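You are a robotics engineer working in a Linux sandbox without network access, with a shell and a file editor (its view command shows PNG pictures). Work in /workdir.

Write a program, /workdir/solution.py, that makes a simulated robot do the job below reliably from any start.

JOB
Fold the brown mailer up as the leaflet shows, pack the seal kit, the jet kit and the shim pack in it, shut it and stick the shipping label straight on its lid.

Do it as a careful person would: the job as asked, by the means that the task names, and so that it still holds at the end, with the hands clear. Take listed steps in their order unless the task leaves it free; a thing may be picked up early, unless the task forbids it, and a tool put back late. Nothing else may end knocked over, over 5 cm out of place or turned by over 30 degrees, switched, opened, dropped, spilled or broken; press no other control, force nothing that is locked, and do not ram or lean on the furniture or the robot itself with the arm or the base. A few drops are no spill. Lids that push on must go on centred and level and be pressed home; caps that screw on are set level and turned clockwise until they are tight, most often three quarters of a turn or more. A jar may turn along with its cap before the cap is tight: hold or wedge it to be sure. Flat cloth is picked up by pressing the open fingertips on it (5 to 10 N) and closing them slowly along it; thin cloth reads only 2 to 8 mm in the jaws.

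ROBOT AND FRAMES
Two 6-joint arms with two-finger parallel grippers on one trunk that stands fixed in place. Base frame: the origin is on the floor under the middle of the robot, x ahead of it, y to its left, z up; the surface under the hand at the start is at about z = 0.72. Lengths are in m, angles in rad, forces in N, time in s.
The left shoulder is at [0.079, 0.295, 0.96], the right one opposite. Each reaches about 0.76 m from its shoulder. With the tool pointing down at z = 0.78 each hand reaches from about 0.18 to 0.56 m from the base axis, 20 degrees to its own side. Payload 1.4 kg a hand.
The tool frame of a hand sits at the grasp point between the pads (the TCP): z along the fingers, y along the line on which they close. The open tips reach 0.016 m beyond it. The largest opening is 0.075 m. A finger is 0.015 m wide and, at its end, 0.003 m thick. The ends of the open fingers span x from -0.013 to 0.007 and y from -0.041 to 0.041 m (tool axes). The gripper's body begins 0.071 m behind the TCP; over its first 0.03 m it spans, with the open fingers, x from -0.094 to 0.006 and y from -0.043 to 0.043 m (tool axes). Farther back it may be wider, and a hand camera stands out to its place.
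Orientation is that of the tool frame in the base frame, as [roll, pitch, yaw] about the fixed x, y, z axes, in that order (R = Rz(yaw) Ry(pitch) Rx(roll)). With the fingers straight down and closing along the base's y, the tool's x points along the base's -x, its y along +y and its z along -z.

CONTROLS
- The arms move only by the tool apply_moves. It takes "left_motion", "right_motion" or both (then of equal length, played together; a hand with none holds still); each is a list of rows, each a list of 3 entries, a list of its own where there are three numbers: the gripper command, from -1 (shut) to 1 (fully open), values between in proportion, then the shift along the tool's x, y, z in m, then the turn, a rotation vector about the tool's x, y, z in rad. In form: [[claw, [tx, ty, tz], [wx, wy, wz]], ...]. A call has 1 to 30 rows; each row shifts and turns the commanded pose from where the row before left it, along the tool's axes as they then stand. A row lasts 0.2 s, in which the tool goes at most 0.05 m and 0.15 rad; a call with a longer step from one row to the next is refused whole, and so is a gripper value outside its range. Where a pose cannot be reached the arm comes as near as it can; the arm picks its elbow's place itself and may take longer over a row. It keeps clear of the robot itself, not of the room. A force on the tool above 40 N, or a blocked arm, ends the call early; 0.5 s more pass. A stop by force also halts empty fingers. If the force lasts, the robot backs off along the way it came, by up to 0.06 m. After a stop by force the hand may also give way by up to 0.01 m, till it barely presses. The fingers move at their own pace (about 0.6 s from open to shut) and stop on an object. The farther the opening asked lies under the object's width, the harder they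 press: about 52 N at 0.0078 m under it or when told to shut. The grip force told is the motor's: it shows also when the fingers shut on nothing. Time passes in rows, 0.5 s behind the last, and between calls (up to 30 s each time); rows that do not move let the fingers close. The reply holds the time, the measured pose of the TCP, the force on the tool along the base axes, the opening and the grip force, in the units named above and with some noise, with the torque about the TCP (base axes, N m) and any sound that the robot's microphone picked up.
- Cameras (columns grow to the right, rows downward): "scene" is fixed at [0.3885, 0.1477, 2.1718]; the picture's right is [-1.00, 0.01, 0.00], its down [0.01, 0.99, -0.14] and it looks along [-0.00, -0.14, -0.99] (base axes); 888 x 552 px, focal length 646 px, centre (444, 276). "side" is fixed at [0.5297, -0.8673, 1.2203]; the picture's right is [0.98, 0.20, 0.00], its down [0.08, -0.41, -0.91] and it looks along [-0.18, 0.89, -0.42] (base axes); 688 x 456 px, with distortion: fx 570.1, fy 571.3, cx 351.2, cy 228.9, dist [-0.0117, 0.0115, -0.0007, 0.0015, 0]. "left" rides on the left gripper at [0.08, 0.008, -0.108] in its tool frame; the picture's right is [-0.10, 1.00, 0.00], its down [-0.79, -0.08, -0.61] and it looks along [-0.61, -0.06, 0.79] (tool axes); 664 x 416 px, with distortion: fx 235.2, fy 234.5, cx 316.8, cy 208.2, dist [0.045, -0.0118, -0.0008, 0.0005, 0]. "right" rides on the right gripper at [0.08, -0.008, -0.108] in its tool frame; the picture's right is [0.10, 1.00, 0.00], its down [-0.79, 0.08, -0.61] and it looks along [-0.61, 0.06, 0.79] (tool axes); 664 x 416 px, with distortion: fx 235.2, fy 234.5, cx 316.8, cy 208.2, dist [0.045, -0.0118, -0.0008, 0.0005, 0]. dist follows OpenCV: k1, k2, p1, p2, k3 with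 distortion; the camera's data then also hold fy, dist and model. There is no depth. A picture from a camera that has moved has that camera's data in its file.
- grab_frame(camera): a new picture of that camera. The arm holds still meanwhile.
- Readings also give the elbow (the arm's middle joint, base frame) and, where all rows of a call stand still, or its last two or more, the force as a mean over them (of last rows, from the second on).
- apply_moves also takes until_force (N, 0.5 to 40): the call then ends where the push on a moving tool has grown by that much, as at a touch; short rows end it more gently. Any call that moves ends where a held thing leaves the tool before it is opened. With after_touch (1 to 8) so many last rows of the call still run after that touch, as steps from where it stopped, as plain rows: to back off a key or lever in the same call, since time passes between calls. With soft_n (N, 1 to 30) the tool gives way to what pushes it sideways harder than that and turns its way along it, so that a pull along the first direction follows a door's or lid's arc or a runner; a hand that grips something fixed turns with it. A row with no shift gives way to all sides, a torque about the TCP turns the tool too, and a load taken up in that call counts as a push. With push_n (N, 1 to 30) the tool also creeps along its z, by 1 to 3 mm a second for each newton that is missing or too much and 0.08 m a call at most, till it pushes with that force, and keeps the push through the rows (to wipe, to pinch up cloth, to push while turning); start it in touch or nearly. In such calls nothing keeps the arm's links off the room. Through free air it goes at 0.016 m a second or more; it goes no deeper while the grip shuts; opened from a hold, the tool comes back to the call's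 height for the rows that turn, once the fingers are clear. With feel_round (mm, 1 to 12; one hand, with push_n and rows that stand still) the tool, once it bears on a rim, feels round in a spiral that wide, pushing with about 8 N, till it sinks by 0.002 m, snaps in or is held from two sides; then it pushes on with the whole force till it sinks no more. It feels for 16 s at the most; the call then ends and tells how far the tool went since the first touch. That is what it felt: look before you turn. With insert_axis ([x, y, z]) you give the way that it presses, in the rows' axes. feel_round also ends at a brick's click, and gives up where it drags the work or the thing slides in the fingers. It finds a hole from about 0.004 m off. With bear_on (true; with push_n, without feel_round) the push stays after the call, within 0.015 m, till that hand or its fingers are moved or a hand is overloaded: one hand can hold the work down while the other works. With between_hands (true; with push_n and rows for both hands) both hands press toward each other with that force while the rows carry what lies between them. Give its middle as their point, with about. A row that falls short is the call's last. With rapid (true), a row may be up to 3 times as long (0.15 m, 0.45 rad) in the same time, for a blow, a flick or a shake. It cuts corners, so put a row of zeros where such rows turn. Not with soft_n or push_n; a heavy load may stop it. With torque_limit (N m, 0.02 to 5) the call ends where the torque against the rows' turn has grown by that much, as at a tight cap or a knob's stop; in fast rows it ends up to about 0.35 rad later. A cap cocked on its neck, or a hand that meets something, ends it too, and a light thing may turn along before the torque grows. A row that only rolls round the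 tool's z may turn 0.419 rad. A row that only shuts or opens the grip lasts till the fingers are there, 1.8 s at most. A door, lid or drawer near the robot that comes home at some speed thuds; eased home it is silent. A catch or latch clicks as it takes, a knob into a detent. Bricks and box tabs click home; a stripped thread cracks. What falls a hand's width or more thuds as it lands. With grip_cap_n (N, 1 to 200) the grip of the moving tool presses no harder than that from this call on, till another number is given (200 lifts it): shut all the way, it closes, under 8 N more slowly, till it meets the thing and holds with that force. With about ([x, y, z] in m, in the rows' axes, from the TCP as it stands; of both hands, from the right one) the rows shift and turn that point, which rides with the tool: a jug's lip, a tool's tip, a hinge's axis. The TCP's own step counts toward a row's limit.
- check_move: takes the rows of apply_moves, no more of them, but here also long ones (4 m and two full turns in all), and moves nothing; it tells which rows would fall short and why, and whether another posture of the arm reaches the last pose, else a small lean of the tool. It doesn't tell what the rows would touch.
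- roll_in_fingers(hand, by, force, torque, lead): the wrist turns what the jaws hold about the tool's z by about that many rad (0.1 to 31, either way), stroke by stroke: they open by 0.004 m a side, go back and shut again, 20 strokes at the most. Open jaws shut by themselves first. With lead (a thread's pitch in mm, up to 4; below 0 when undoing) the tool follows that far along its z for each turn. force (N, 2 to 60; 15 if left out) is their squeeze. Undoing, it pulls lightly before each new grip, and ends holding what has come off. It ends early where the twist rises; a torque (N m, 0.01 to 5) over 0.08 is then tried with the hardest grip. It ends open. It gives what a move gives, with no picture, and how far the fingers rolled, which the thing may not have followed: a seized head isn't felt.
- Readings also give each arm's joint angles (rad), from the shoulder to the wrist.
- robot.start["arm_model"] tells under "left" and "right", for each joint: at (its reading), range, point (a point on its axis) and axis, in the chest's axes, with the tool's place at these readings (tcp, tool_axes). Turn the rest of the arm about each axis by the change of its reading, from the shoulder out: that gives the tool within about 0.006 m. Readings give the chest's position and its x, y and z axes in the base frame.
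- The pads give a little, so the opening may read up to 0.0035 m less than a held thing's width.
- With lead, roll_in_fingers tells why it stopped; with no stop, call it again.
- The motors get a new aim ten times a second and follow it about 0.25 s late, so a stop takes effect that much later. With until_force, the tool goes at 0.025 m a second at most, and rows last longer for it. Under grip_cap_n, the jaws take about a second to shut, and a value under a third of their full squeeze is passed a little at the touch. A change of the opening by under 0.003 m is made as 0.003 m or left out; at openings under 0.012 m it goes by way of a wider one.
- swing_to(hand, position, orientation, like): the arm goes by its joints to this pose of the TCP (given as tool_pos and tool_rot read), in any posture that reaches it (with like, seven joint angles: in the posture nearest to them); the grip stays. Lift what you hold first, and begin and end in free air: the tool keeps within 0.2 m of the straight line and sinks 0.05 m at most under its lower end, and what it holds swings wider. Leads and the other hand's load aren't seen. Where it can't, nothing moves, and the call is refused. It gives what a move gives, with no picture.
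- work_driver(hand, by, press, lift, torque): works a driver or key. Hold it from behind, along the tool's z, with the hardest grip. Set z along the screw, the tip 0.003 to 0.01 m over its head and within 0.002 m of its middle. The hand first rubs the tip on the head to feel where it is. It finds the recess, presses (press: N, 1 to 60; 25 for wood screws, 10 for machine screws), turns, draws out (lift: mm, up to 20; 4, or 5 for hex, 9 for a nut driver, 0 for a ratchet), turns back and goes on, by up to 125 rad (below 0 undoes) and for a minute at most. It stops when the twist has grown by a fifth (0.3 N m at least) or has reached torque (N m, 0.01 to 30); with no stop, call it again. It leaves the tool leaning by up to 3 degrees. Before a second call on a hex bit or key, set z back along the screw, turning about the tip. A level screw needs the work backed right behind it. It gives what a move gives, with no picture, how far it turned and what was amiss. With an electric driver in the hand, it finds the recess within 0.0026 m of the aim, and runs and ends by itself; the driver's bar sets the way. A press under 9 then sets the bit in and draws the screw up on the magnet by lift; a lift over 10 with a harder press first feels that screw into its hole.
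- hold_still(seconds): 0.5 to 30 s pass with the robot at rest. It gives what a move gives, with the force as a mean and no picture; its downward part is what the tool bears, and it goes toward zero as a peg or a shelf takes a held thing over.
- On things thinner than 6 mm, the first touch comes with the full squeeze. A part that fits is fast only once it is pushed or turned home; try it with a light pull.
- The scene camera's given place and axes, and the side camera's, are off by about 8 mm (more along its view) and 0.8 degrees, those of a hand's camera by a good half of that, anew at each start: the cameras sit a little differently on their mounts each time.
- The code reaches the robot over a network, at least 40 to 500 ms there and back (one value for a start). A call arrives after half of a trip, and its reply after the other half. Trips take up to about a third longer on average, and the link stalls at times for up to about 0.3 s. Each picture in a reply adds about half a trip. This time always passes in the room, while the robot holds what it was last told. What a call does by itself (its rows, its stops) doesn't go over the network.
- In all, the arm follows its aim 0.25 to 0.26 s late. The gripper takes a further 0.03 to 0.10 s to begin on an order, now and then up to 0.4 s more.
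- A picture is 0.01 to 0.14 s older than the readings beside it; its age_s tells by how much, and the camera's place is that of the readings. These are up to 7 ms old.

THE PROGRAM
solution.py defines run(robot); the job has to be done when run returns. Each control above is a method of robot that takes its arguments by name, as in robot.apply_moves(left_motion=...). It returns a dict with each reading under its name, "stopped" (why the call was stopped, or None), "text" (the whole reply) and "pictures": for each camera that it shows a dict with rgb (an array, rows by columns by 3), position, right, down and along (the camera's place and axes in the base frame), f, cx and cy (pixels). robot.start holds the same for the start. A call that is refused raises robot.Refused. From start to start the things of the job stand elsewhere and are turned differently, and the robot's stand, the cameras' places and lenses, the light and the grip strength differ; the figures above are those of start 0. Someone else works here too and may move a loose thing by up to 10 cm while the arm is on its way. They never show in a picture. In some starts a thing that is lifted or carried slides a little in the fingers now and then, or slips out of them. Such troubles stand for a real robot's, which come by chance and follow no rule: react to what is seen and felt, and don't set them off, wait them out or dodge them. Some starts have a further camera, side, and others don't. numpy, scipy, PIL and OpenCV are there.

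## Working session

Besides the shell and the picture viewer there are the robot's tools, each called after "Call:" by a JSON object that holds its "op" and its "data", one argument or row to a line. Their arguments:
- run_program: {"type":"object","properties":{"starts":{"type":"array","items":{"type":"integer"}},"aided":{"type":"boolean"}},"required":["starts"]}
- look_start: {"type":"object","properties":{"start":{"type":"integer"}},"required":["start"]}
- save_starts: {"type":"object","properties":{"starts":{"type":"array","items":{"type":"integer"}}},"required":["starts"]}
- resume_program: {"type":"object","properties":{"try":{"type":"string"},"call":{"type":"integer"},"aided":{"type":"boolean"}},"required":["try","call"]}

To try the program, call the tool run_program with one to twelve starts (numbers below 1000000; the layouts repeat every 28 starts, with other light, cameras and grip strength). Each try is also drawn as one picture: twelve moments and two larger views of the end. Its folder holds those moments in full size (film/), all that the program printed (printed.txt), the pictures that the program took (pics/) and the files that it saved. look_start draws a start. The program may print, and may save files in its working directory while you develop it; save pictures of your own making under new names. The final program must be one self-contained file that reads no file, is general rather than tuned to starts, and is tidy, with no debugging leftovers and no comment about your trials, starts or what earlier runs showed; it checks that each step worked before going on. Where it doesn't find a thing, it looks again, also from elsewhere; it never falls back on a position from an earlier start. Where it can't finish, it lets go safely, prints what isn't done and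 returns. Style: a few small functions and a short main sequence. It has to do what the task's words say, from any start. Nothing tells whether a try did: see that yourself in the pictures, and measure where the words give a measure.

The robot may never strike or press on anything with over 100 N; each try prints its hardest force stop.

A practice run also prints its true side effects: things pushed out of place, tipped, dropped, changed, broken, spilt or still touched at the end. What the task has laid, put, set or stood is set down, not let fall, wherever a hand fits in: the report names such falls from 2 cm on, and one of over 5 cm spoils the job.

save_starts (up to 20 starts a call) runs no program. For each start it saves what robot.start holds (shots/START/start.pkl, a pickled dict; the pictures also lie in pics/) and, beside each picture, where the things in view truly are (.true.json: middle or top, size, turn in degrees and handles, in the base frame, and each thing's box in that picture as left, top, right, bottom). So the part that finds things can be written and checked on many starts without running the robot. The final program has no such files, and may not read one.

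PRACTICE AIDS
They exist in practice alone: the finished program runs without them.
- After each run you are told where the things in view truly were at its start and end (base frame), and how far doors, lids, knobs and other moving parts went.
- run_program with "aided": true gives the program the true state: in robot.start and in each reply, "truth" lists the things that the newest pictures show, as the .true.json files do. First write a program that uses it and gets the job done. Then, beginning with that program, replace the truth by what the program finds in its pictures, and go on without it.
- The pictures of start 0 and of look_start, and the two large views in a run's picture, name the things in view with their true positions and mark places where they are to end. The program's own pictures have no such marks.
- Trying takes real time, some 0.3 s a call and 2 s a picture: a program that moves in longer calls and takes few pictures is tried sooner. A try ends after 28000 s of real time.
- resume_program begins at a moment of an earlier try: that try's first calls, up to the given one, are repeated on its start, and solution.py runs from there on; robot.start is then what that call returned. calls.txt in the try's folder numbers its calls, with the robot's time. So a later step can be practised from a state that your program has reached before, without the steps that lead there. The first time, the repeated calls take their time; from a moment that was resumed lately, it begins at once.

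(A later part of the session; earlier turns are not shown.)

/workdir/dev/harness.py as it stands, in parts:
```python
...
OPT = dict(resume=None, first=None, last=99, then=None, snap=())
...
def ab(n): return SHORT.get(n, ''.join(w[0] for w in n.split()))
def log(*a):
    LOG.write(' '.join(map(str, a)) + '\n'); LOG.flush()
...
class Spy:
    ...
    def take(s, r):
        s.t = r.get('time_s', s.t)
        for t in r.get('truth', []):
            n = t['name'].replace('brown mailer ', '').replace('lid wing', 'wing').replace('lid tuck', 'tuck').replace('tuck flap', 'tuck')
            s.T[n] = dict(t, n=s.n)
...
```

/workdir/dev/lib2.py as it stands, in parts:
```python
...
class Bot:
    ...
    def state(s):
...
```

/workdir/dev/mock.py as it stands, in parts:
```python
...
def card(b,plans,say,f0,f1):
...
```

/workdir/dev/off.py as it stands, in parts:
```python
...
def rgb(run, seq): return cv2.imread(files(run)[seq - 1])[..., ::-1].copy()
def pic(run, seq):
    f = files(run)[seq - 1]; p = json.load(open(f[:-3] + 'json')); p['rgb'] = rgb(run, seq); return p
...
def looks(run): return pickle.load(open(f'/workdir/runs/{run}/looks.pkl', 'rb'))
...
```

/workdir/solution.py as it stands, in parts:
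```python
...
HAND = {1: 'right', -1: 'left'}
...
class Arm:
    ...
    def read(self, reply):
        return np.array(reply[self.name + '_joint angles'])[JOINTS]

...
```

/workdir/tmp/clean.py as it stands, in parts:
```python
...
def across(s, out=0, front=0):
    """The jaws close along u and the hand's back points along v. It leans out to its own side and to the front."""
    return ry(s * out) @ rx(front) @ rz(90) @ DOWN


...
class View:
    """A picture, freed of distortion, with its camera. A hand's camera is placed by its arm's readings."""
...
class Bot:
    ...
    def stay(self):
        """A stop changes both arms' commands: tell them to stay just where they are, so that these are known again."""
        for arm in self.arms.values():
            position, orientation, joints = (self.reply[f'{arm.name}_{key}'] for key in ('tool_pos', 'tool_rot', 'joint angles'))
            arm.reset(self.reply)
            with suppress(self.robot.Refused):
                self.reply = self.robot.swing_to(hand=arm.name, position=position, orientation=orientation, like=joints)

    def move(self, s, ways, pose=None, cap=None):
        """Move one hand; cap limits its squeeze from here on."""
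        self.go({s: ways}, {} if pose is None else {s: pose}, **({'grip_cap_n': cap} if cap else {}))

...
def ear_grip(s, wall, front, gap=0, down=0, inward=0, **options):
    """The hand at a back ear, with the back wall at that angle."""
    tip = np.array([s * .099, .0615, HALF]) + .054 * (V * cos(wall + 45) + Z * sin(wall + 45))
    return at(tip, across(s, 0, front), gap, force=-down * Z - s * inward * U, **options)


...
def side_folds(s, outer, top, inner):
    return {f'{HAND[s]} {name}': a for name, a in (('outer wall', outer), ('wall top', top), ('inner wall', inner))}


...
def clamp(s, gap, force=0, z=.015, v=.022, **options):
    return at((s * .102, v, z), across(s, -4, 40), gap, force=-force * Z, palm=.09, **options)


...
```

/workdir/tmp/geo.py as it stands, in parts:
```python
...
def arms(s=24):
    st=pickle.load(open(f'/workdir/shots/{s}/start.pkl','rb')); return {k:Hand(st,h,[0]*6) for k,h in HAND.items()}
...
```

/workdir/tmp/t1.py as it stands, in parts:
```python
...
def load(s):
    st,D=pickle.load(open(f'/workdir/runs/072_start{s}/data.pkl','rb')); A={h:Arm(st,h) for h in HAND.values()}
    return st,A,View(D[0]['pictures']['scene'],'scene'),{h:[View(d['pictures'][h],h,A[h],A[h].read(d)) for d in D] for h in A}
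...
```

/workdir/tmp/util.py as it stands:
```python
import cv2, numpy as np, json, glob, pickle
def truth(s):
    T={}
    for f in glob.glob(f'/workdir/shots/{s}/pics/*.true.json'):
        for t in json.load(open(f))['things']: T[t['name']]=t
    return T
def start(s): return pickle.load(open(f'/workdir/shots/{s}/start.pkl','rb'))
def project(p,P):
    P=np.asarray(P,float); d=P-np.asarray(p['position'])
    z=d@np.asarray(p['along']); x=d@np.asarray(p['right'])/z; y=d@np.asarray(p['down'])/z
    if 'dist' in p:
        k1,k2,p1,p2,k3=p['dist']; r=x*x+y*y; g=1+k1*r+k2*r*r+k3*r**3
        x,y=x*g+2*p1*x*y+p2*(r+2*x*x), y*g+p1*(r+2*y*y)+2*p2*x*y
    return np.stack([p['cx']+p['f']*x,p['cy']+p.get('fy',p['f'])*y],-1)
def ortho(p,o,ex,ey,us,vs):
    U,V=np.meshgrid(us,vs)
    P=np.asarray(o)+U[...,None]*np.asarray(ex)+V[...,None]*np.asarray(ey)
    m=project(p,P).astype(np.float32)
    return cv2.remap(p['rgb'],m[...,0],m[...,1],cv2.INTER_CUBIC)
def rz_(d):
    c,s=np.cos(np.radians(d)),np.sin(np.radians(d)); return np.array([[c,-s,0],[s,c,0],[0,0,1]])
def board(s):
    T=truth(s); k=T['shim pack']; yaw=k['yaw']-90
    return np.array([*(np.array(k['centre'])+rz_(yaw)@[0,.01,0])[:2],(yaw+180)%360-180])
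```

View /tmp/v.png

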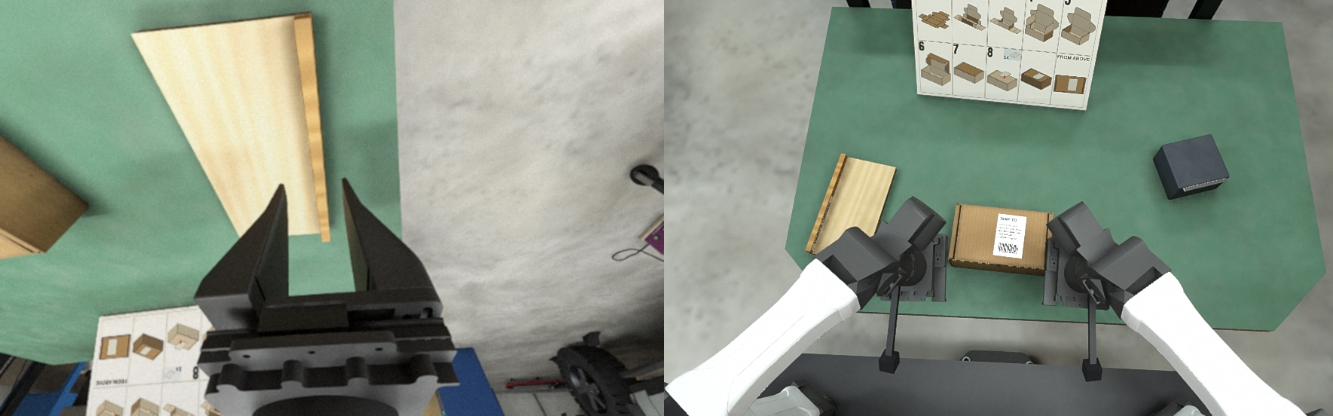

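```bash
cd /workdir/dev; python -c "
from off import *
p=pic('095_start46',136)
v=View(p,'x')
for (r,c) in [(60,200),(100,250),(150,260),(60,270),(100,312),(200,100),(100,500),(300,150)]:
    print(r,c,p['rgb'][r,c],v.rgb[r,c].round(),v.tint[r,c].round(3),v.warmth[r,c].round(3),v.card[r,c].round(2))
cv2.imwrite('/tmp/v.png',np.hstack([(v.card+1)*127,np.clip(v.warmth*600,0,255)]))
"; cd ..; dev/lat 095 2>/dev/null | cut -c1-260 | head -40; cat dev/lat | head -30
```

```text
60 200 [245 238 200] [205. 200. 168.] 0.024 0.177 0.0
100 250 [244 234 195] [204. 197. 165.] 0.036 0.175 0.0
150 260 [243 231 190] [204. 196. 163.] 0.039 0.185 0.0
60 270 [240 220 175] [200. 186. 151.] 0.073 0.21 0.65
100 312 [223 183 118] [190. 159. 105.] 0.179 0.415 1.0
200 100 [ 93 121  99] [66. 87. 71.] -0.287 0.205 -1.0
100 500 [196 192 182] [168. 168. 160.] 0.001 0.049 0.0
300 150 [111 148 121] [ 94. 128. 105.] -0.312 0.201 -1.0
21 L B84 F87 3N,w9,58/122 22N,w14,69/107 STOP 22N,w12,73/107 CLICKCLICK 25N,w9,82/99 24N,w16,94/86 -3N,w30,94/86
21 R B90 F87 3N,w9,57/123 18N,w15,70/108 23N,w12,70/108 23N,w11,70/109 24N,w10,72/109 26N,w13,70/109 26N,w12,70/109 25N,w10,74/106 CLICKCLICK 25N,w10,84/97 24N,w14,88/93 -2N,w30,86/93
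22 L B84 F88 5N,w10,58/122 16N,w15,61/116 22N,w11,61/118 STOP 22N,w10,68/112 24N,w10,68/112 23N,w13,70/108 STOP CLICKCLICK 22N,w12,80/100 20N,w16,80/100 -1N,w30,80/98
22 R B86 F91 5N,w10,60/118 23N,w16,69/107 STOP 23N,w11,69/110 26N,w12,69/110 26N,w10,74/106 CLICKCLICK 25N,w13,85/96 26N,w16,85/96 -3N,w30,85/94
23 L B85 F88 3N,w10,58/122 20N,w15,69/109 22N,w12,69/110 23N,w12,69/110 26N,w11,69/110 26N,w14,69/110 27N,w12,69/110 27N,w12,69/110 27N,w10,69/110 27N,w13,69/110 28N,w12,70/110 29N,w11,70/110 30N,w10,70/110 29N,w12,69/110 25N,w16,69/108 -1N,w30,40/72
28 L B84 F87 4N,w10,68/112 20N,w16,68/108 23N,w12,68/109 23N,w12,68/109 23N,w10,75/105 CLICKCLICK 21N,w13,94/86 22N,w16,94/86 -1N,w30,94/86
28 R B90 F87 3N,w10,57/122 18N,w15,69/109 CLICKCLICK 20N,w12,82/98 22N,w15,91/90 -2N,w30,88/91
30 L B84 F88 5N,w10,68/112 20N,w16,68/107 23N,w13,68/110 CLICKCLICK 24N,w12,80/100 27N,w15,88/92 -2N,w30,88/92
30 R B86 F91 4N,w9,60/119 19N,w15,69/107 23N,w13,69/109 STOP CLICKCLICK 22N,w10,80/100 25N,w15,83/97 -1N,w30,83/97
32 L B83 F88 2N,w9,58/120 19N,w16,70/107 22N,w11,70/110 STOP 25N,w9,68/112 23N,w10,75/105 CLICKCLICK 24N,w13,84/97 24N,w16,85/95 -2N,w30,85/95
32 R B86 F91 2N,w9,58/121 19N,w16,70/107 21N,w13,70/109 24N,w11,70/109 23N,w10,74/106 CLICKCLICK 23N,w13,87/94 22N,w16,90/91 -1N,w30,90/91
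33 L B84 F87 3N,w9,58/122 22N,w16,70/106 26N,w12,70/110 26N,w12,70/110 25N,w10,70/110 27N,w14,70/107 27N,w12,70/110 STOP 27N,w9,70/110 25N,w10,79/101 CLICKCLICK 27N,w12,94/87 23N,w14,94/87 -3N,w30,94/87
33 R B89 F87 3N,w10,58/121 18N,w15,70/106 22N,w13,70/108 23N,w11,70/110 22N,w9,70/110 CLICKCLICK 21N,w13,88/92 22N,w16,91/90 -2N,w30,89/90
35 L B84 F88 6N,w10,58/121 20N,w15,69/108 STOP 21N,w13,69/110 STOP 22N,w11,69/110 22N,w10,69/110 STOP 21N,w13,69/110 23N,w12,69/110 24N,w11,72/110 26N,w10,78/103 CLICKCLICK 24N,w12,89/91 21N,w15,89/91 -1N,w30,89/91
35 R B86 F91 3N,w10,59/121 19N,w15,70/107 23N,w12,70/108 23N,w12,70/108 STOP 24N,w9,68/112 STOP 22N,w13,70/108 STOP CLICKCLICK 23N,w11,82/99 21N,w14,83/96 -2N,w30,83/96
38 L B83 F88 3N,w9,69/111 17N,w16,69/107 24N,w12,69/110 22N,w12,69/110 24N,w9,69/110 24N,w13,69/110 24N,w12,69/110 STOP CLICKCLICK 24N,w10,81/100 20N,w15,86/94 -2N,w30,86/94
38 R B89 F88 3N,w10,58/122 17N,w15,70/108 CLICKCLICK 19N,w12,80/100 21N,w14,90/90 -0N,w30,87/92
41 L B84 F88 5N,w9,60/120 20N,w15,70/106 25N,w13,70/109 STOP 23N,w10,71/109 22N,w10,71/110 24N,w13,69/110 25N,w12,69/110 STOP 23N,w10,75/105 CLICKCLICK 25N,w9,83/97 20N,w15,90/91 -0N,w30,90/91
41 R B86 F90 3N,w10,57/122 20N,w15,70/106 22N,w10,70/110 24N,w12,70/110 STOP 23N,w9,68/112 STOP 21N,w13,70/108 23N,w12,70/108 STOP CLICKCLICK 23N,w10,81/99 20N,w15,84/96 -1N,w30,82/96
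46 L B84 F87 2N,w10,71/109 CLICKCLICK 19N,w14,86/94 26N,w15,94/86 -0N,w30,94/86
46 R B90 F87 3N,w10,58/122 20N,w16,70/107 24N,w13,70/109 22N,w11,72/109 23N,w10,79/102 CLICKCLICK 22N,w13,91/89 22N,w13,93/88 -1N,w30,93/88
47 L B85 F87 4N,w10,57/122 21N,w14,64/114 25N,w11,67/112 23N,w11,70/110 25N,w10,70/110 STOP 26N,w13,70/108 STOP CLICKCLICK 23N,w11,80/100 22N,w15,80/98 -1N,w30,80/98
47 R B90 F88 4N,w9,58/120 17N,w15,70/108 CLICKCLICK 18N,w12,82/99 20N,w14,82/97 -0N,w30,82/97
#!/usr/bin/env python
"""latch sequences of a run: dev/lat 081"""
import sys,re,glob
for f in sorted(glob.glob(f'/workdir/runs/{sys.argv[1]}*/log.txt')):
    T={}; out=[]; cur=None
    for l in open(f):
        for k,v in re.findall(r' (\w+)=(-?\d+)',l): T[k]=v
        if l.startswith('===='): cur=None
        m=re.search(r'(roll_side|latch_side):\d+ ([LR]) (-?\d+),(-?\d+),(-?\d+) e\S+ F(-?\d+),(-?\d+),(-?\d+) w(\d+)',l)
        if 'latch_side' in l:
            if cur is None: cur=[f.split('/')[-2][4:].replace('start','')+' '+last[0],last[1]]; out.append(cur)
            if '!!' in l: cur.append('CLICK'*l.count('click') or 'STOP')
        if m:
            s=m[2].lower(); t=f"{m[8]}N,w{m[9]},{T.get(s+'wt')}/{T.get(s+'iw')}"
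            if m[1]=='roll_side': last=(m[2]+f" B{T.get('B')} F{T.get('F')}",t); cur=None
            else: cur.append(t)
    for c in out: print(*c)[ WARN:0@0.180] global loadsave.cpp:1063 imwrite_ Unsupported depth image for selected encoder is fallbacked to CV_8U.
```

View /tmp/v.png

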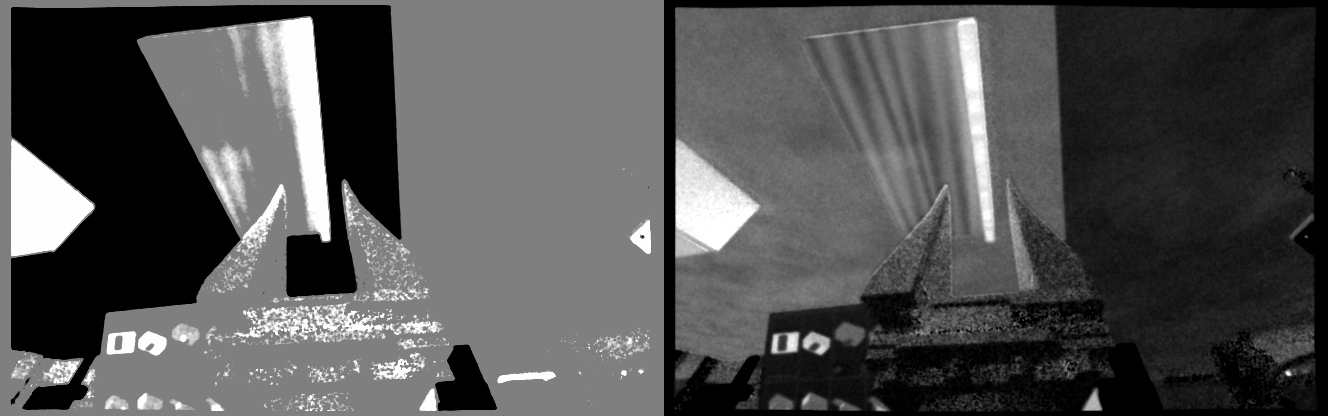

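```bash
cd /workdir; cat dev/harness.py
```

```text
# ================================================================ development harness
import pickle, traceback, time, copy, glob, os, sys
T0 = time.time()
OPT = dict(resume=None, first=None, last=99, then=None, snap=())
LOG = None
SHORT = {'front wall': 'F', 'back wall': 'B', 'lid': 'LID', 'tuck': 'TK'}
def ab(n): return SHORT.get(n, ''.join(w[0] for w in n.split()))
def log(*a):
    LOG.write(' '.join(map(str, a)) + '\n'); LOG.flush()
def mm(x, k=1000): return ','.join(f'{a * k:.0f}' for a in x)
def where():
    fs = [f for f in traceback.extract_stack() if f.filename.endswith('solution.py') and f.lineno < NLINES and f.name not in ('go', 'play', 'travel', 'move', 'run', 'until', '<lambda>', '<listcomp>', '<genexpr>', 'view', 'stand_back')]
    return '/'.join(f.name for f in fs[-2:]) + f':{fs[-1].lineno}' if fs else '-'
class Spy:
    def __init__(s, robot):
        s.r = robot; s.n = 0; s.start = robot.start; s.Refused = robot.Refused; s.T = {}; s.shown = {}; s.npic = 0; s.t = 0; s.last = 0, 0; s.take(robot.start)
    def take(s, r):
        s.t = r.get('time_s', s.t)
        for t in r.get('truth', []):
            n = t['name'].replace('brown mailer ', '').replace('lid wing', 'wing').replace('lid tuck', 'tuck').replace('tuck flap', 'tuck')
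            s.T[n] = dict(t, n=s.n)
    def __getattr__(s, k):
        def f(**a):
            s.n += 1
            try: r = getattr(s.r, k)(**a)
            except s.Refused as e:
                log(s.n, 'REFUSED', k, e); raise
            s.take(r)
            if k == 'grab_frame':
                s.npic += 1
                p = r['pictures'][a['camera']]; p['seq'] = s.npic
            if k == 'check_move' and 'short' in r['text']: log(s.n, 'check', where(), r['text'][:150].replace('\n', ' '))
            if k == 'apply_moves':
                s.last = s.n, r['time_s']
                extra = ' '.join(l for l in r['text'].split('\n') if l and not l.startswith(('left_', 'right_', 'time_s', 'chest', 'left joints', 'right joints', 'truth', 'stops so far', 'stopped in')))[:200]
                if extra or r['stopped']: log(s.n, '!!', where(), (r['stopped'] or '')[:90], extra)
            return r
        return f
    def changes(s, bot):
        o = []
        for n, t in s.T.items():
            if n == 'brown mailer':
                d = rz(-bot.state['yaw']) @ (np.array(t['centre']) - [*bot.pose[:2], TABLE])
                o.insert(0, f"M{mm(d)}/{wrap(t['yaw'] - bot.state['yaw']):.0f}" + (f"/T{t['tilt']}" if t['tilt'] else ''))
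            elif 'now' in t and abs(t['now'] - s.shown.get(n, 0)) > 1.4:
                o.append(f"{ab(n)}={t['now']:.0f}"); s.shown[n] = t['now']
        return ' '.join(o)
_go, _track, _View, _look, _survey = Bot.go, track, View.__init__, Bot.look, survey
def go(bot, ways, poses=(), **options):
    try: _go(bot, ways, poses, **options)
    except Upset as e:
        log(bot.robot.n, 'UPSET', where(), str(e)[:40], bot.robot.changes(bot)); raise
    o = []; origin, axes = frame(bot.pose)
    for s in ways:
        a = bot.arms[s]; p = a.tip(a.read(bot.reply))[0]
        o.append(f"{a.name[0].upper()} {mm(axes.T @ (p - origin))} e{mm(axes.T @ (p - a.tip(a.q)[0]))} F{mm(axes.T @ bot.reply[a.name + '_force'], 1)} w{bot.width(s) * 1000:.0f}" + (' r' + mm(axes.T @ turn_vector(a.tip(a.read(bot.reply))[1] @ a.tip(a.q)[1].T), 57.3) if OPT.get('rot') else ''))
    wh = where()
    if 'latch' in wh and bot.robot.T:
        s = next(iter(ways)); a, b, c = (bot.robot.T[f'{HAND[s]} {k}']['now'] for k in ('outer wall', 'wall top', 'inner wall'))
        o.append(f"TAB {103.5 + 70.8 * cos(a) + 6.7 * cos(a + b) + 72.5 * cos(a + b + c):.1f},{1.35 + 70.8 * sin(a) + 6.7 * sin(a + b) + 72.5 * sin(a + b + c):.2f} o{a:.1f} t{b:.1f} B{bot.robot.T['back wall']['now']:.1f} gap {bot.arms[s].gap * 1000:.1f}>{bot.width(s) * 1000:.1f} g{bot.reply[HAND[s] + '_gripper_force']:.0f}")
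    if 'label' in wh and 'shipping label' in bot.robot.T:
        t = bot.robot.T['shipping label']; o.append(f"LAB {mm(axes.T @ (np.array(t['centre']) - origin))} y{wrap(t['yaw'] - bot.state['yaw'], 180):.1f} T{t['tilt']} z{mm(np.array(t['foot_top_z']) - TABLE)}")
    if any(k in wh for k in OPT['snap']):
        for c in OPT.get('cams', ['side']):
            try: bot.robot.grab_frame(camera=c); o.append(f'pic{bot.robot.npic}')
            except Exception: pass
    log(bot.robot.n, f'{bot.robot.t:.0f}s', wh, *o, bot.robot.changes(bot))
Bot.go = go
def view_init(v, picture, name, arm=None, q=None):
    _View(v, picture, name, arm, q); v.meta = ({k: x for k, x in picture.items() if k != 'rgb'}, name, q)
View.__init__ = view_init
LOOKS = []
def track(views, state, choices, span):
    t = time.process_time(); new = _track(views, state, choices, span); spy = BOT.robot
    LOOKS.append(dict(views=[v.meta for v in views], state=dict(state), choices=choices, span=span, new=new, truth=copy.deepcopy(spy.T), n=spy.n, where=where()))
    pickle.dump(LOOKS, open('looks.pkl', 'wb'))
    if new is None: log('   LOOK failed'); return new
    o = [f"{ab(k)} {state[k]:.0f}>{new[k]:.0f}" + (f"({spy.T[k]['now']:.0f}{'?' * (spy.T[k]['n'] < spy.n - 3)})" if k in spy.T else '') for k in dict.fromkeys(k for c in choices for k in c[0])]
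    t_ = spy.T.get('brown mailer'); e = ''
    if t_: e = f"err {mm(pose_of(new)[:2] - t_['centre'][:2])}/{wrap(new['yaw'] - t_['yaw']):.1f}"
    log(f"   LOOK#{len(LOOKS) - 1} pic{spy.npic} {mm(pose_of(new)[:2])}/{new['yaw']:.1f} moved {mm((pose_of(new) - pose_of(state))[:2])}/{new['yaw'] - state['yaw']:.1f} {e}", *o, f'cpu {time.process_time() - t:.1f}')
    return new
def look(bot, *a, **k):
    _look(bot, *a, **k); checkpoint(bot, 'c'); log('   ck', bot.robot.last[0])
Bot.look = look
TRUE = {'board': 'parts order board', 'label': 'shipping label'}
def survey(bot, *names):
    v = _survey(bot, *names); o = []
    for n in names:
        p, t = bot.things[n], bot.robot.T.get(TRUE.get(n, n))
        o.append(f"{n} {mm(p[:2])}/{p[2]:.0f}" + (f" err {mm(p[:2] - t['centre'][:2])}/{wrap(p[2] - t['yaw'], 90):.0f} z{t['centre'][2] - TABLE:.3f} T{t['tilt']}" if t else ''))
    log(f'   SURVEY pic{bot.robot.npic}', *o); return v
for _n in ('find_board', 'find_kit', 'find_label'):
    def _f(*a, _g=globals()[_n], _n=_n, **k):
        r = _g(*a, **k)
        if a[0].arm or _n == 'find_label': log('   ', _n, a[0].name, f'pic{BOT.robot.npic}', None if r is None else f'{mm(r[:2])}/{r[2]:.0f}')
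        return r
    globals()[_n] = _f
_Upset = Upset.__init__
def upset_init(e, *a):
    _Upset(e, *a)
    if LOG and 'reach' not in str(a) and 'row' not in str(a): log('   raise', *a, where())
Upset.__init__ = upset_init
STEP = [0]
def checkpoint(bot, name):
    d = {k: v for k, v in vars(bot).items() if k not in ('robot', 'arms', 'reply', 'last')}
    pickle.dump((d, {s: vars(a) for s, a in bot.arms.items()}, {k: v for k, v in bot.reply.items() if k != 'pictures'}, bot.robot.last[0], STEP[0], bot.robot.T), open(f'ck_{name}_{bot.robot.last[1]}.pkl', 'wb'))
def run(robot):
    global LOG, BOT
    LOG = open('log.txt', 'w'); spy = Spy(robot); first = 0
    if OPT['resume']:
        cks = [pickle.load(open(f, 'rb')) for f in sorted(glob.glob(f"/workdir/runs/*/ck_*_{robot.start['time_s']}.pkl"))]
        d, arms, reply, spy.n, first, spy.T = [c for c in cks if np.allclose(c[2]['left_joint angles'], robot.start['left_joint angles'], atol=.003)][-1]
        spy.last = spy.n, robot.start['time_s']
        bot = Bot.__new__(Bot); vars(bot).update(d, robot=spy, reply=reply, arms={s: Arm.__new__(Arm) for s in arms})
        for s in arms: vars(bot.arms[s]).update(arms[s])
        vars(bot).setdefault('last', {}); vars(bot).setdefault('clicks', 0); vars(bot).setdefault('busy', 1)
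    else:
        bot = Bot(spy)
    BOT = bot; first = first if OPT['first'] is None else OPT['first']
    try:
        if OPT['then']: OPT['then'](bot)
        for i, (name, step) in list(enumerate(STEPS))[first:OPT['last'] + 1]:
            STEP[0] = i; log(f'==== {i} {name} call {spy.last[0]} sim {spy.t:.0f} real {time.time() - T0:.0f}')
            if i: checkpoint(bot, f's{i}')
            step(bot)
            if i == 0: log('   CAL', *[f"{n} {np.round(corrections(bot.state, n) * ([1000] * 3 + [1] * 9 + [1000] * 3), 1).tolist()}" for n in ('scene', 'right', 'left')], f'line {bot.line:.3f} front {table_front(bot):.3f}')
        STEP[0] += 1; checkpoint(bot, f's{STEP[0]}'); log(f'==== END call {spy.n} sim {spy.t:.0f} real {time.time() - T0:.0f}')
        print('done', spy.n, round(spy.t))
    except (GiveUp, Upset, robot.Refused) as e:
        log('==== FAILED', STEP[0], repr(e)); print('FAILED step', STEP[0], str(e)[:100], spy.n, round(spy.t))
        if not OPT.get('stay'): bot.back_off()
    except Exception:
        log(traceback.format_exc()); print(traceback.format_exc()[-400:])
    log('TRUTH', *[f"{ab(n)}={t['now']:.0f}" for n, t in spy.T.items() if 'now' in t])
```

```bash
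cd /workdir; for s in 28 33 38 47; do dev/lg 095_start$s 9 9 | grep -E "roll_side|latch_side|act:" | cut -c1-200 | sed 's/e[-0-9,]* F/F/g' | awk '{print}' | grep -o -E "(roll_side|latch_side|act):[0-9]+|B[0-9.]+ | B=[0-9]+" | tr '\n' ' '; echo; done; ls runs/095_start23; sed -n 1,400p runs/095_start23/calls.txt | sed -n 248,252p | cut -c1-600
```

```text
act:1258  B=82 roll_side:1213  B=84 roll_side:1222 roll_side:1222 roll_side:1222 roll_side:1222 roll_side:1222 roll_side:1224 act:1262 latch_side:1232 B84.4  latch_side:1236 B84.4  latch_side:1236 B84.4  latch_side:1236 B84.4  latch_side:1236 latch_side:1236 B84.4  latch_side:1237 B84.4  latch_side:1238 B84.4  act:1264 
act:1258  B=82 roll_side:1213  B=84 roll_side:1222 roll_side:1222 roll_side:1222 roll_side:1222 roll_side:1222 roll_side:1224 act:1262 latch_side:1232 B84.4  latch_side:1236 B84.4  latch_side:1236 B84.4  latch_side:1236 B84.4  latch_side:1236 B84.4  latch_side:1236 B84.4  latch_side:1236 latch_side:1236 B84.4  latch_side:1236 B84.4  latch_side:1236 latch_side:1236 B84.4  latch_side:1237 B84.4  latch_side:1238 B84.4  act:1264 
act:1258  B=81 roll_side:1213  B=83 roll_side:1222 roll_side:1222 roll_side:1222 roll_side:1222 roll_side:1222 roll_side:1224 act:1262 latch_side:1232 B83.2  latch_side:1236 B83.2  latch_side:1236 B83.2  latch_side:1236 B83.2  latch_side:1236 B83.2  latch_side:1236 B83.2  latch_side:1236 latch_side:1236 latch_side:1236 B83.2  latch_side:1237 B83.2  latch_side:1238 B83.2  act:1264 
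act:1258  B=82 roll_side:1213  B=85 roll_side:1222 roll_side:1222 roll_side:1222 roll_side:1222 roll_side:1222 roll_side:1224 roll_side:1224 act:1262 latch_side:1232 B84.8  latch_side:1236 B84.8  latch_side:1236 B84.8  latch_side:1236 B84.8  latch_side:1236 latch_side:1236 B84.8  latch_side:1236 latch_side:1236 latch_side:1236 B84.8  latch_side:1237 B84.8  latch_side:1238 B84.8  act:1264 
calls.txt
ck_c_109.2.pkl
ck_c_125.5.pkl
ck_c_147.5.pkl
ck_c_169.9.pkl
ck_c_191.8.pkl
ck_c_214.1.pkl
ck_c_232.3.pkl
ck_c_250.3.pkl
ck_c_268.6.pkl
ck_c_286.4.pkl
ck_c_317.3.pkl
ck_c_339.5.pkl
ck_c_361.7.pkl
ck_c_377.4.pkl
ck_c_404.1.pkl
ck_c_433.5.pkl
ck_c_45.0.pkl
ck_c_462.8.pkl
ck_c_480.9.pkl
ck_c_491.5.pkl
ck_c_571.6.pkl
ck_c_61.6.pkl
ck_c_76.8.pkl
ck_c_93.0.pkl
ck_s1_21.5.pkl
ck_s2_45.0.pkl
ck_s3_125.5.pkl
ck_s4_214.1.pkl
ck_s5_286.4.pkl
ck_s6_317.3.pkl
ck_s7_404.1.pkl
ck_s8_462.8.pkl
ck_s9_480.9.pkl
film
film.png
log.txt
looks.pkl
pics
printed.txt
solution.py
248 508.6 s apply_moves
249 509.7 s apply_moves
250 513.1 s apply_moves
251 516.9 s apply_moves
252 520.9 s apply_moves
```

```bash
cd /workdir; for s in 21 22 23 28 30 32 33 35 38 41 46 47; do echo -n "$s: "; python - <<E
import pickle
L=pickle.load(open('runs/095_start$s/looks.pkl','rb'))
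o=[]
for l in L:
    T=l['truth']
    if 'front wall' in T and T['front wall']['now']>60 and 'box' not in l['where'] and len(o)<8:
        g=lambda k:f"{T[k]['now']:.1f}"+'?'*(T[k]['n']<l['n']-3)
        o.append(f"F{g('front wall')}/{T['right front ear']['now']:.0f}/{T['left front ear']['now']:.0f}/B{g('back wall')}")
print(*o)
E
done; grep -h '!!' runs/095_*/log.txt | grep latch | cut -c1-170 | sed 's/^[0-9]* //' | sed 's/row [0-9]*/row N/' | sort | uniq -c | sort -rn | head
```

```text
21: F127.9/-0/0/B38.8 F96.6?/-45/-45/B38.8? F87.3?/92/-45/B38.8? F88.1?/92/93/B38.7? F88.1?/92/93/B38.7? F88.1/92/93/B82.1 F88.5?/88/90/B84.4? F88.5/88/90/B89.4
22: F129.4/0/0/B36.7 F96.4?/-45/-45/B36.7? F87.6?/92/-45/B36.6? F87.7?/92/92/B36.8? F87.7?/91/91/B36.8? F87.7/91/91/B81.7 F91.1?/92/90/B83.9? F90.6/92/90/B86.3
23: F128.7/-0/0/B38.4 F96.2?/-45/-45/B38.4? F87.5?/91/-45/B38.4? F88.0?/91/91/B37.9? F88.0?/91/91/B37.9? F88.0/91/91/B83.4 F88.8?/88/90/B85.4?
28: F128.2/0/0/B38.5 F96.3?/-45/-45/B38.5? F86.9?/92/-45/B38.5? F87.7?/92/92/B38.4? F87.7?/92/92/B38.4? F87.7/92/92/B82.1 F88.2?/87/90/B84.4? F88.3/87/90/B89.7
30: F129.0/0/0/B38.8 F96.3?/-45/-45/B38.7? F87.8?/92/-44/B38.7? F88.3?/92/92/B38.4? F88.3?/92/92/B38.4? F88.3/92/92/B81.3 F91.1?/88/90/B83.6? F91.1/88/90/B86.3
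32: F128.5/0/0/B35.9 F96.8?/-45/-45/B35.9? F87.6?/92/-45/B35.9? F88.3?/92/92/B36.5? F88.3?/91/92/B36.5? F88.3/91/92/B81.0 F91.1?/92/90/B83.3? F91.1/92/90/B86.5
33: F128.3/0/0/B38.5 F96.4?/-45/-45/B38.5? F86.9?/92/-45/B38.5? F87.9?/92/92/B38.3? F87.9?/92/92/B38.3? F87.9/92/92/B82.0 F87.9?/89/90/B84.4? F88.5/89/90/B89.0
35: F128.2/-0/0/B38.0 F96.3?/-45/-45/B38.0? F87.4?/92/-45/B38.0? F87.8?/92/92/B37.7? F87.8?/92/92/B37.7? F87.8?/92/92/B37.7? F87.8/91/92/B81.9 F91.1?/92/90/B84.1?
38: F128.8/-0/0/B35.3 F96.5?/-45/-45/B35.3? F87.5?/92/-45/B35.1? F87.5?/92/92/B35.3? F86.9?/92/95/B35.9? F86.9?/92/95/B35.9? F86.9?/92/95/B35.9? F86.9/92/95/B80.8
41: F129.0/-0/0/B37.6 F96.3?/-45/-45/B37.6? F88.1?/92/-45/B37.6? F88.5?/92/91/B36.8? F88.5?/92/91/B36.8? F88.5/92/91/B81.7 F89.7?/88/90/B83.7? F89.7/88/90/B86.4
46: F128.1/0/0/B39.0 F96.4?/-45/-45/B39.0? F86.9?/92/-45/B39.0? F87.7?/92/92/B38.9? F87.7?/92/92/B38.9? F87.7/92/92/B81.4 F88.2?/88/90/B83.8? F88.2/88/90/B89.7
47: F127.9/0/0/B39.0 F96.3?/-45/-45/B39.0? F86.6?/92/-44/B39.0? F86.7?/92/92/B38.7? F86.7?/92/92/B38.7? F86.7?/92/92/B38.7? F86.7/92/92/B82.2 F88.3?/89/90/B84.8?
     21 !! act/latch_side:1236  heard: click, click
     11 !! act/latch_side:1236 stopped in row N (left hand): the held thing left the tool; the commanded pose is now the  
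      6 !! act/latch_side:1236 stopped in row N (right hand): the held thing left the tool; the commanded pose is now the 
      2 !! act/latch_side:1236 stopped in row N (right hand): the held thing left the tool; the commanded pose is now th 
      2 !! act/latch_side:1236 stopped in row N (left hand): the held thing left the tool; the commanded pose is now the 
      1 !! act/latch_side:1232  heard: click, click
```

```bash
cd /workdir; python - <<'E'
p='dev/harness.py'; s=open(p).read()
snap=s[s.index("    if any(k in wh for k in OPT['snap']):"):s.index("    log(bot.robot.n, f'{bot.robot.t:.0f}s', wh")]
s=s.replace(snap,'')
s=s.replace("    if 'latch' in wh and bot.robot.T:\n", snap+"    if 'latch' in wh and bot.robot.T:\n")
s=s.replace("""B{bot.robot.T['back wall']['now']:.1f} gap""","""{fresh(bot, 'back wall')} {fresh(bot, 'front wall')} {fresh(bot, HAND[s] + ' back ear')} {fresh(bot, HAND[s] + ' front ear')} gap""")
s=s.replace("_go, _track,","def fresh(bot, k):\n    t = bot.robot.T[k]; return f\"{ab(k)}{t['now']:.1f}\" + '?' * (t['n'] < bot.robot.n - 1)\n_go, _track,",1)
open(p,'w').write(s)
E
ls runs/095_start23/pics | head -5
dev/build "OPT.update(first=9,last=9,resume=True,snap=('latch_side',),cams=['scene'],stay=True,rot=True)"; tail -3 solution.py
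```

```text
000_left.json
000_left.png
000_right.json
000_right.png
000_scene.json
    log('TRUTH', *[f"{ab(n)}={t['now']:.0f}" for n, t in spy.T.items() if 'now' in t])
NLINES = 1680
OPT.update(first=9,last=9,resume=True,snap=('latch_side',),cams=['scene'],stay=True,rot=True)
```

Call:
{"op": "resume_program", "data": {
  "try": "runs/095_start23",
  "call": 233,
  "aided": true
}}

```text
start 23: the program ran to its end; ended at 545 s after 32 calls; force stops 0; side effects: post board was pushed out of place; picture: runs/096_start23/film.png
truly, at the start (base frame, m): brown mailer middle [0.308, -0.122, 0.721], turned -122.0 degrees; seal kit middle [0.404, 0.297, 0.74], turned -140.0 degrees; brown mailer inside top [0.312, -0.124, 0.723], turned -122.0 degrees; jet kit middle [0.508, 0.175, 0.74], turned -140.0 degrees; shim pack middle [0.456, 0.236, 0.74], turned -140.0 degrees; shipping label middle [0.407, -0.502, 0.795], turned -70.0 degrees; brown mailer front wall middle [0.226, -0.071, 0.721], turned to 0.0 degrees (shut 90.0, open 0.0); brown mailer back wall middle [0.391, -0.173, 0.721], turned to -0.0 degrees (shut 90.0, open 0.0); brown mailer right outer wall middle [0.235, -0.241, 0.721], turned to 0.0 degrees (shut 90.0, open 0.0); brown mailer right front ear middle [0.16, -0.181, 0.721], turned to -0.0 degrees (shut 90.0, open 0.0); brown mailer right back ear middle [0.322, -0.281, 0.721], turned to 0.0 degrees (shut 90.0, open 0.0); brown mailer left outer wall middle [0.381, -0.004, 0.721], turned to 0.0 degrees (shut 90.0, open 0.0); brown mailer right wall top middle [0.215, -0.274, 0.721], turned to 0.0 degrees (shut 90.0, open 0.0); brown mailer left front ear middle [0.294, 0.037, 0.721], turned to -0.0 degrees (shut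 90.0, open 0.0); brown mailer left back ear middle [0.457, -0.064, 0.721], turned to 0.0 degrees (shut 90.0, open 0.0); brown mailer left wall top middle [0.402, 0.029, 0.721], turned to 0.0 degrees (shut 90.0, open 0.0)
truly, at the end (base frame, m): brown mailer middle [0.403, -0.043, 0.721], turned -95.0 degrees; seal kit middle [0.38, 0.361, 0.74], turned -97.0 degrees; brown mailer inside top [0.407, -0.044, 0.723], turned -95.0 degrees; jet kit middle [0.539, 0.343, 0.74], turned -96.0 degrees; shim pack middle [0.46, 0.352, 0.74], turned -96.0 degrees; shipping label middle [0.407, -0.502, 0.795], turned -70.0 degrees; brown mailer right lid wing middle [0.452, -0.167, 0.853], turned to 0.1 degrees (shut 90.0, open 0.0); brown mailer left lid wing middle [0.475, 0.069, 0.853], turned to 0.3 degrees (shut 90.0, open 0.0); brown mailer right inner wall middle [0.383, -0.255, 0.737], turned to 25.6 degrees (shut 90.0, open 0.0); brown mailer left wall top middle [0.413, 0.056, 0.793], turned to 87.4 degrees (shut 90.0, open 0.0); brown mailer right wall top middle [0.386, -0.22, 0.722], turned to 0.4 degrees (shut 90.0, open 0.0); brown mailer left outer wall middle [0.413, 0.06, 0.757], turned to 89.6 degrees (shut 90.0, open 0.0); brown mailer right back ear middle [0.427, -0.147, 0.755], turned to 87.0 degrees (shut 90.0, open 0.0); brown mailer left front ear middle [0.378, 0.06, 0.756], turned to 89.5 degrees (shut 90.0, open 0.0); brown mailer right front ear middle [0.359, -0.141, 0.756], turned to 86.0 degrees (shut 90.0, open 0.0); brown mailer left inner wall middle [0.412, 0.053, 0.758], turned to 92.0 degrees (shut 90.0, open 0.0)
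truly, parts that move: brown mailer front wall turns from 90 (shut) to 0 (open) degrees: 0 at the start, 0 to 161.7 on the way, 88.3 at the end; brown mailer back wall turns from 90 (shut) to 0 (open) degrees: -0 at the start, -0 to 92.2 on the way, 85.6 at the end; brown mailer right outer wall turns from 90 (shut) to 0 (open) degrees: 0 at the start, -2.6 to 0.8 on the way, 0.2 at the end; brown mailer right front ear turns from 90 (shut) to 0 (open) degrees: -0 at the start, -78.9 to 165.1 on the way, 86 at the end; brown mailer right back ear turns from 90 (shut) to 0 (open) degrees: 0 at the start, 0 to 172 on the way, 87 at the end; brown mailer left outer wall turns from 90 (shut) to 0 (open) degrees: 0 at the start, -0.1 to 90.4 on the way, 89.6 at the end; brown mailer right wall top turns from 90 (shut) to 0 (open) degrees: 0 at the start, -0.2 to 4.1 on the way, 0.4 at the end; brown mailer left front ear turns from 90 (shut) to 0 (open) degrees: -0 at the start, -78.9 to 165.8 on the way, 89.5 at the end
done 265 545
```

```bash
cd /workdir; dev/lg 096_start23 9 9 | grep -E "latch|act:|!!|roll" | cut -c1-230 | head -40
```

```text
==== 9 roll the left side call 233 sim 481 real 1151
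235 489s act:1258 R 98,26,42 e-0,-3,-3 F1,2,4 w2 r-1,0,-1 M5,2,1/-2 B=83
239 497s roll_side:1213 L -195,-12,33 e5,4,8 F-2,1,-2 w0 r1,-2,-1 R 94,24,41 e-5,-3,-2 F2,-2,3 w2 r-1,1,0 M2,-2,1/1 B=86 low=7 lwt=8 liw=46
240 500s roll_side:1222 L -120,3,96 e4,-5,-0 F-2,-0,2 w30 r-1,-1,-1 R 92,24,41 e-6,-3,-2 F2,0,3 w2 r-1,1,0 M1,-1,2/1 low=84 lwt=6 liw=37
241 502s roll_side:1222 L -110,1,77 e-6,-7,-5 F-2,-0,5 w60 r-1,1,-0 R 91,24,41 e-8,-3,-1 F2,2,4 w2 r-1,1,1 M1,-2,1/2 low=90 lbe=91 lwt=36 liw=61
242 503s roll_side:1222 L -99,-1,49 e-8,-9,-7 F-1,-1,3 w65 r-2,1,-0 R 87,22,39 e-12,-3,-2 F0,-0,5 w2 r-1,1,2 M-4,-5,2/2 low=84 lwt=41 liw=89
243 504s roll_side:1222 L -116,-0,23 e-24,-8,-9 F1,1,1 w50 r-2,4,1 R 90,21,39 e-9,-4,-1 F1,1,3 w2 r-1,1,2 M-6,-4,2/1 rfe=88 rbe=88 low=90 lfe=90 lbe=90 lwt=54 liw=112
244 505s roll_side:1222 L -108,7,22 e-10,-1,0 F2,2,-0 w20 r-1,1,1 R 92,21,39 e-7,-3,-1 F-1,-1,4 w2 r-1,1,2 M-6,-1,2/-1 rfe=86 rbe=86 lwt=51 liw=121
245 508s roll_side:1224 L -102,17,21 e-0,-5,1 F-3,-3,5 w10 r-1,-1,-1 M2,6,2/-3 lwt=58
246 509s act:1262 R 99,21,37 e-0,-3,-3 F-0,3,12 w2 r-1,0,-0 M2,6,2/-3
248 517s latch_side:1232 L -103,18,18 e-1,-4,3 F0,-4,20 w15 r-1,0,-1 pic3 TAB 93.3,2.87 o90.2 t62.2 B85.6? F88.0? lbe90.0 lfe90.0 gap 15.0>15.2 g1 M2,7,1/-4 lwt=62 liw=114
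250 522s latch_side:1236 L -104,19,18 e-2,-3,3 F-1,-2,23 w12 r-1,1,-1 pic4 TAB 97.2,2.54 o90.3 t64.1 B85.6? F88.0? lbe90.0 lfe90.0 gap 12.0>11.8 g9 M2,7,1/-4 lwt=64
252 526s latch_side:1236 L -104,18,17 e-2,-4,2 F-4,-5,24 w12 r-1,1,-1 pic5 TAB 97.3,2.07 o90.3 t68.5 B85.6? F88.0? lbe90.0 lfe90.0 gap 10.5>11.5 g11 M3,7,1/-4 lwt=68 liw=112
254 530s latch_side:1236 L -103,18,17 e-1,-4,2 F-4,-3,25 w10 r-1,-0,-1 pic6 TAB 97.2,1.62 o90.4 t72.5 B85.6? F88.0? lbe90.0 lfe90.0 gap 9.0>10.3 g18 M4,7,1/-3 lwt=72 liw=108
255 !! latch_side:1236  heard: click, click
256 534s latch_side:1236 L -103,19,15 e-1,-3,0 F1,-1,24 w13 r-1,0,-1 pic7 TAB 97.3,0.14 o89.7 t86.1 B85.6? F88.0? lbe89.6 lfe89.6 gap 13.0>13.2 g0 M3,7,1/-3 lwt=86 liw=94
258 536s latch_side:1237 L -104,17,15 e-2,-5,-0 F-1,-1,23 w13 r-1,1,-1 pic8 TAB 97.3,-0.12 o89.7 t88.3 B85.6? F88.0? lbe89.6 lfe89.6 gap 15.0>13.2 g1 M3,7,1/-4 lwt=88 liw=92
260 539s latch_side:1238 L -105,-19,100 e-3,1,0 F3,2,-1 w30 r-0,0,0 pic9 TAB 96.0,0.01 o89.6 t87.4 B85.6? F88.0? lbe89.6? lfe89.5 gap 30.0>30.5 g0 M3,7,2/-4
261 541s act:1264 R 99,-6,120 e-1,-0,-1 F-0,2,-2 w30 r-0,0,0 M3,7,1/-3
```

```bash
cd /workdir; python - <<'E'
p='dev/harness.py'; s=open(p).read()
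s=s.replace("""        d, arms, reply, spy.n, first, spy.T = [c for c in cks if""","""        d, arms, reply, spy.n, first, spy.T = pickle.load(open('/workdir/runs/' + OPT['ck'], 'rb')) if OPT.get('ck') else [c for c in cks if""")
open(p,'w').write(s)
E
cat dev/build; cat > dev/exp_latch.py <<'E'
def lean_clamp(s, gap, force, lean, v=.022, front=40, **o):
    w = clamp(s, gap, force, v=v, **o); R = across(s, lean, front)
    return replace(w, R=R, tip=w.tip + .075 * (R[:, 2] - w.R[:, 2]))
def prep(bot):
    bot.reply = bot.robot.start; bot.robot.take(bot.robot.start); bot.arms[1].gap = 0; bot.arms[-1].gap = .015
    bot.stay(); bot.state.update({**side_folds(-1, 90, 85, 95), 'back wall': 90, 'front wall': 90})
    bot.move(1, [ear_grip(1, 90, 53, down=11, rows=3)], (.395, -.041, -90.4))
def latch_exp(bot):
    prep(bot); s = -1
    bot.move(s, [lean_clamp(s, .015, 8, -2, rows=3), lean_clamp(s, .015, 24, -2, rows=5)], cap=30)
    for lean in np.arange(-3, -12.1, -.75):
        if bot.clicks: break
        bot.move(s, [lean_clamp(s, .015, 24, lean, rows=3)])
E
dev/build "exec(open('/workdir/dev/exp_latch.py').read()); OPT.update(first=9,last=0,resume=True,ck='095_start23/ck_c_491.5.pkl',then=latch_exp,stay=True,rot=True)"; dev/lg 095_start23 8 8 | grep LOOK | tail -1
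```

```text
#!/bin/bash
# usage: dev/build [harness options, python]   -> solution.py
cd /workdir
cat src/*.py > tmp/clean.py
if [ -n "$1" ]; then cat tmp/clean.py dev/harness.py > solution.py; echo "NLINES = $(wc -l < tmp/clean.py)" >> solution.py; echo "$1" >> solution.py; else cp tmp/clean.py solution.py; fi
python -c "import runpy; runpy.run_path('solution.py')"
   LOOK#21 pic79 395,-40/-90.4 moved -0,-0/-0.4 err -1,6/0.6
```

Call:
{"op": "resume_program", "data": {
  "try": "runs/095_start23",
  "call": 250,
  "aided": true
}}

```text
start 23: the program ran to its end; ended at 534 s after 17 calls; force stops 0; side effects: post board was pushed out of place; post box right front ear is still touched; post box right back ear is still touched; post box left side is still touched; post box left inner is still touched; post box left roll is still touched; picture: runs/097_start23/film.png
truly, at the start (base frame, m): brown mailer middle [0.308, -0.122, 0.721], turned -122.0 degrees; seal kit middle [0.404, 0.297, 0.74], turned -140.0 degrees; brown mailer inside top [0.312, -0.124, 0.723], turned -122.0 degrees; jet kit middle [0.508, 0.175, 0.74], turned -140.0 degrees; shim pack middle [0.456, 0.236, 0.74], turned -140.0 degrees; shipping label middle [0.407, -0.502, 0.795], turned -70.0 degrees; brown mailer front wall middle [0.226, -0.071, 0.721], turned to 0.0 degrees (shut 90.0, open 0.0); brown mailer back wall middle [0.391, -0.173, 0.721], turned to -0.0 degrees (shut 90.0, open 0.0); brown mailer right outer wall middle [0.235, -0.241, 0.721], turned to 0.0 degrees (shut 90.0, open 0.0); brown mailer right front ear middle [0.16, -0.181, 0.721], turned to -0.0 degrees (shut 90.0, open 0.0); brown mailer right back ear middle [0.322, -0.281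, 0.721], turned to 0.0 degrees (shut 90.0, open 0.0); brown mailer left outer wall middle [0.381, -0.004, 0.721], turned to 0.0 degrees (shut 90.0, open 0.0); brown mailer right wall top middle [0.215, -0.274, 0.721], turned to 0.0 degrees (shut 90.0, open 0.0); brown mailer left front ear middle [0.294, 0.037, 0.721], turned to -0.0 degrees (shut 90.0, open 0.0); brown mailer left back ear middle [0.457, -0.064, 0.721], turned to 0.0 degrees (shut 90.0, open 0.0); brown mailer left wall top middle [0.402, 0.029, 0.721], turned to 0.0 degrees (shut 90.0, open 0.0)
truly, at the end (base frame, m): brown mailer middle [0.403, -0.042, 0.721], turned -95.0 degrees; seal kit middle [0.38, 0.361, 0.74], turned -97.0 degrees; brown mailer inside top [0.407, -0.042, 0.723], turned -95.0 degrees; jet kit middle [0.539, 0.343, 0.74], turned -96.0 degrees; shim pack middle [0.46, 0.352, 0.74], turned -96.0 degrees; shipping label middle [0.407, -0.502, 0.795], turned -70.0 degrees; brown mailer left outer wall middle [0.412, 0.061, 0.757], turned to 90.4 degrees (shut 90.0, open 0.0); brown mailer left inner wall middle [0.411, 0.054, 0.76], turned to 110.0 degrees (shut 90.0, open 0.0); brown mailer right back ear middle [0.428, -0.146, 0.756], turned to 86.6 degrees (shut 90.0, open 0.0); brown mailer left front ear middle [0.377, 0.06, 0.757], turned to 90.7 degrees (shut 90.0, open 0.0); brown mailer left back ear middle [0.445, 0.055, 0.756], turned to 90.7 degrees (shut 90.0, open 0.0); brown mailer left wall top middle [0.412, 0.057, 0.794], turned to 68.7 degrees (shut 90.0, open 0.0); brown mailer right front ear middle [0.36, -0.14, 0.757], turned to 85.6 degrees (shut 90.0, open 0.0); brown mailer right outer wall middle [0.391, -0.18, 0.722], turned to 0.3 degrees (shut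 90.0, open 0.0); brown mailer right wall top middle [0.388, -0.219, 0.722], turned to 0.4 degrees (shut 90.0, open 0.0); brown mailer right lid wing middle [0.455, -0.165, 0.853], turned to 0.1 degrees (shut 90.0, open 0.0)
truly, parts that move: brown mailer front wall turns from 90 (shut) to 0 (open) degrees: 0 at the start, 0 to 88 on the way, 88 at the end; brown mailer back wall turns from 90 (shut) to 0 (open) degrees: -0 at the start, -0 to 85.4 on the way, 85.4 at the end; brown mailer right outer wall turns from 90 (shut) to 0 (open) degrees: 0 at the start, 0 to 0.5 on the way, 0.3 at the end; brown mailer right front ear turns from 90 (shut) to 0 (open) degrees: -0 at the start, -0 to 90.8 on the way, 85.6 at the end; brown mailer right back ear turns from 90 (shut) to 0 (open) degrees: 0 at the start, 0 to 91.3 on the way, 86.6 at the end; brown mailer left outer wall turns from 90 (shut) to 0 (open) degrees: 0 at the start, 0 to 90.4 on the way, 90.4 at the end; brown mailer right wall top turns from 90 (shut) to 0 (open) degrees: 0 at the start, 0 to 0.4 on the way, 0.4 at the end; brown mailer left front ear turns from 90 (shut) to 0 (open) degrees: -0 at the start, -0 to 91.2 on the way, 90.7 at the end
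done 256 534
```

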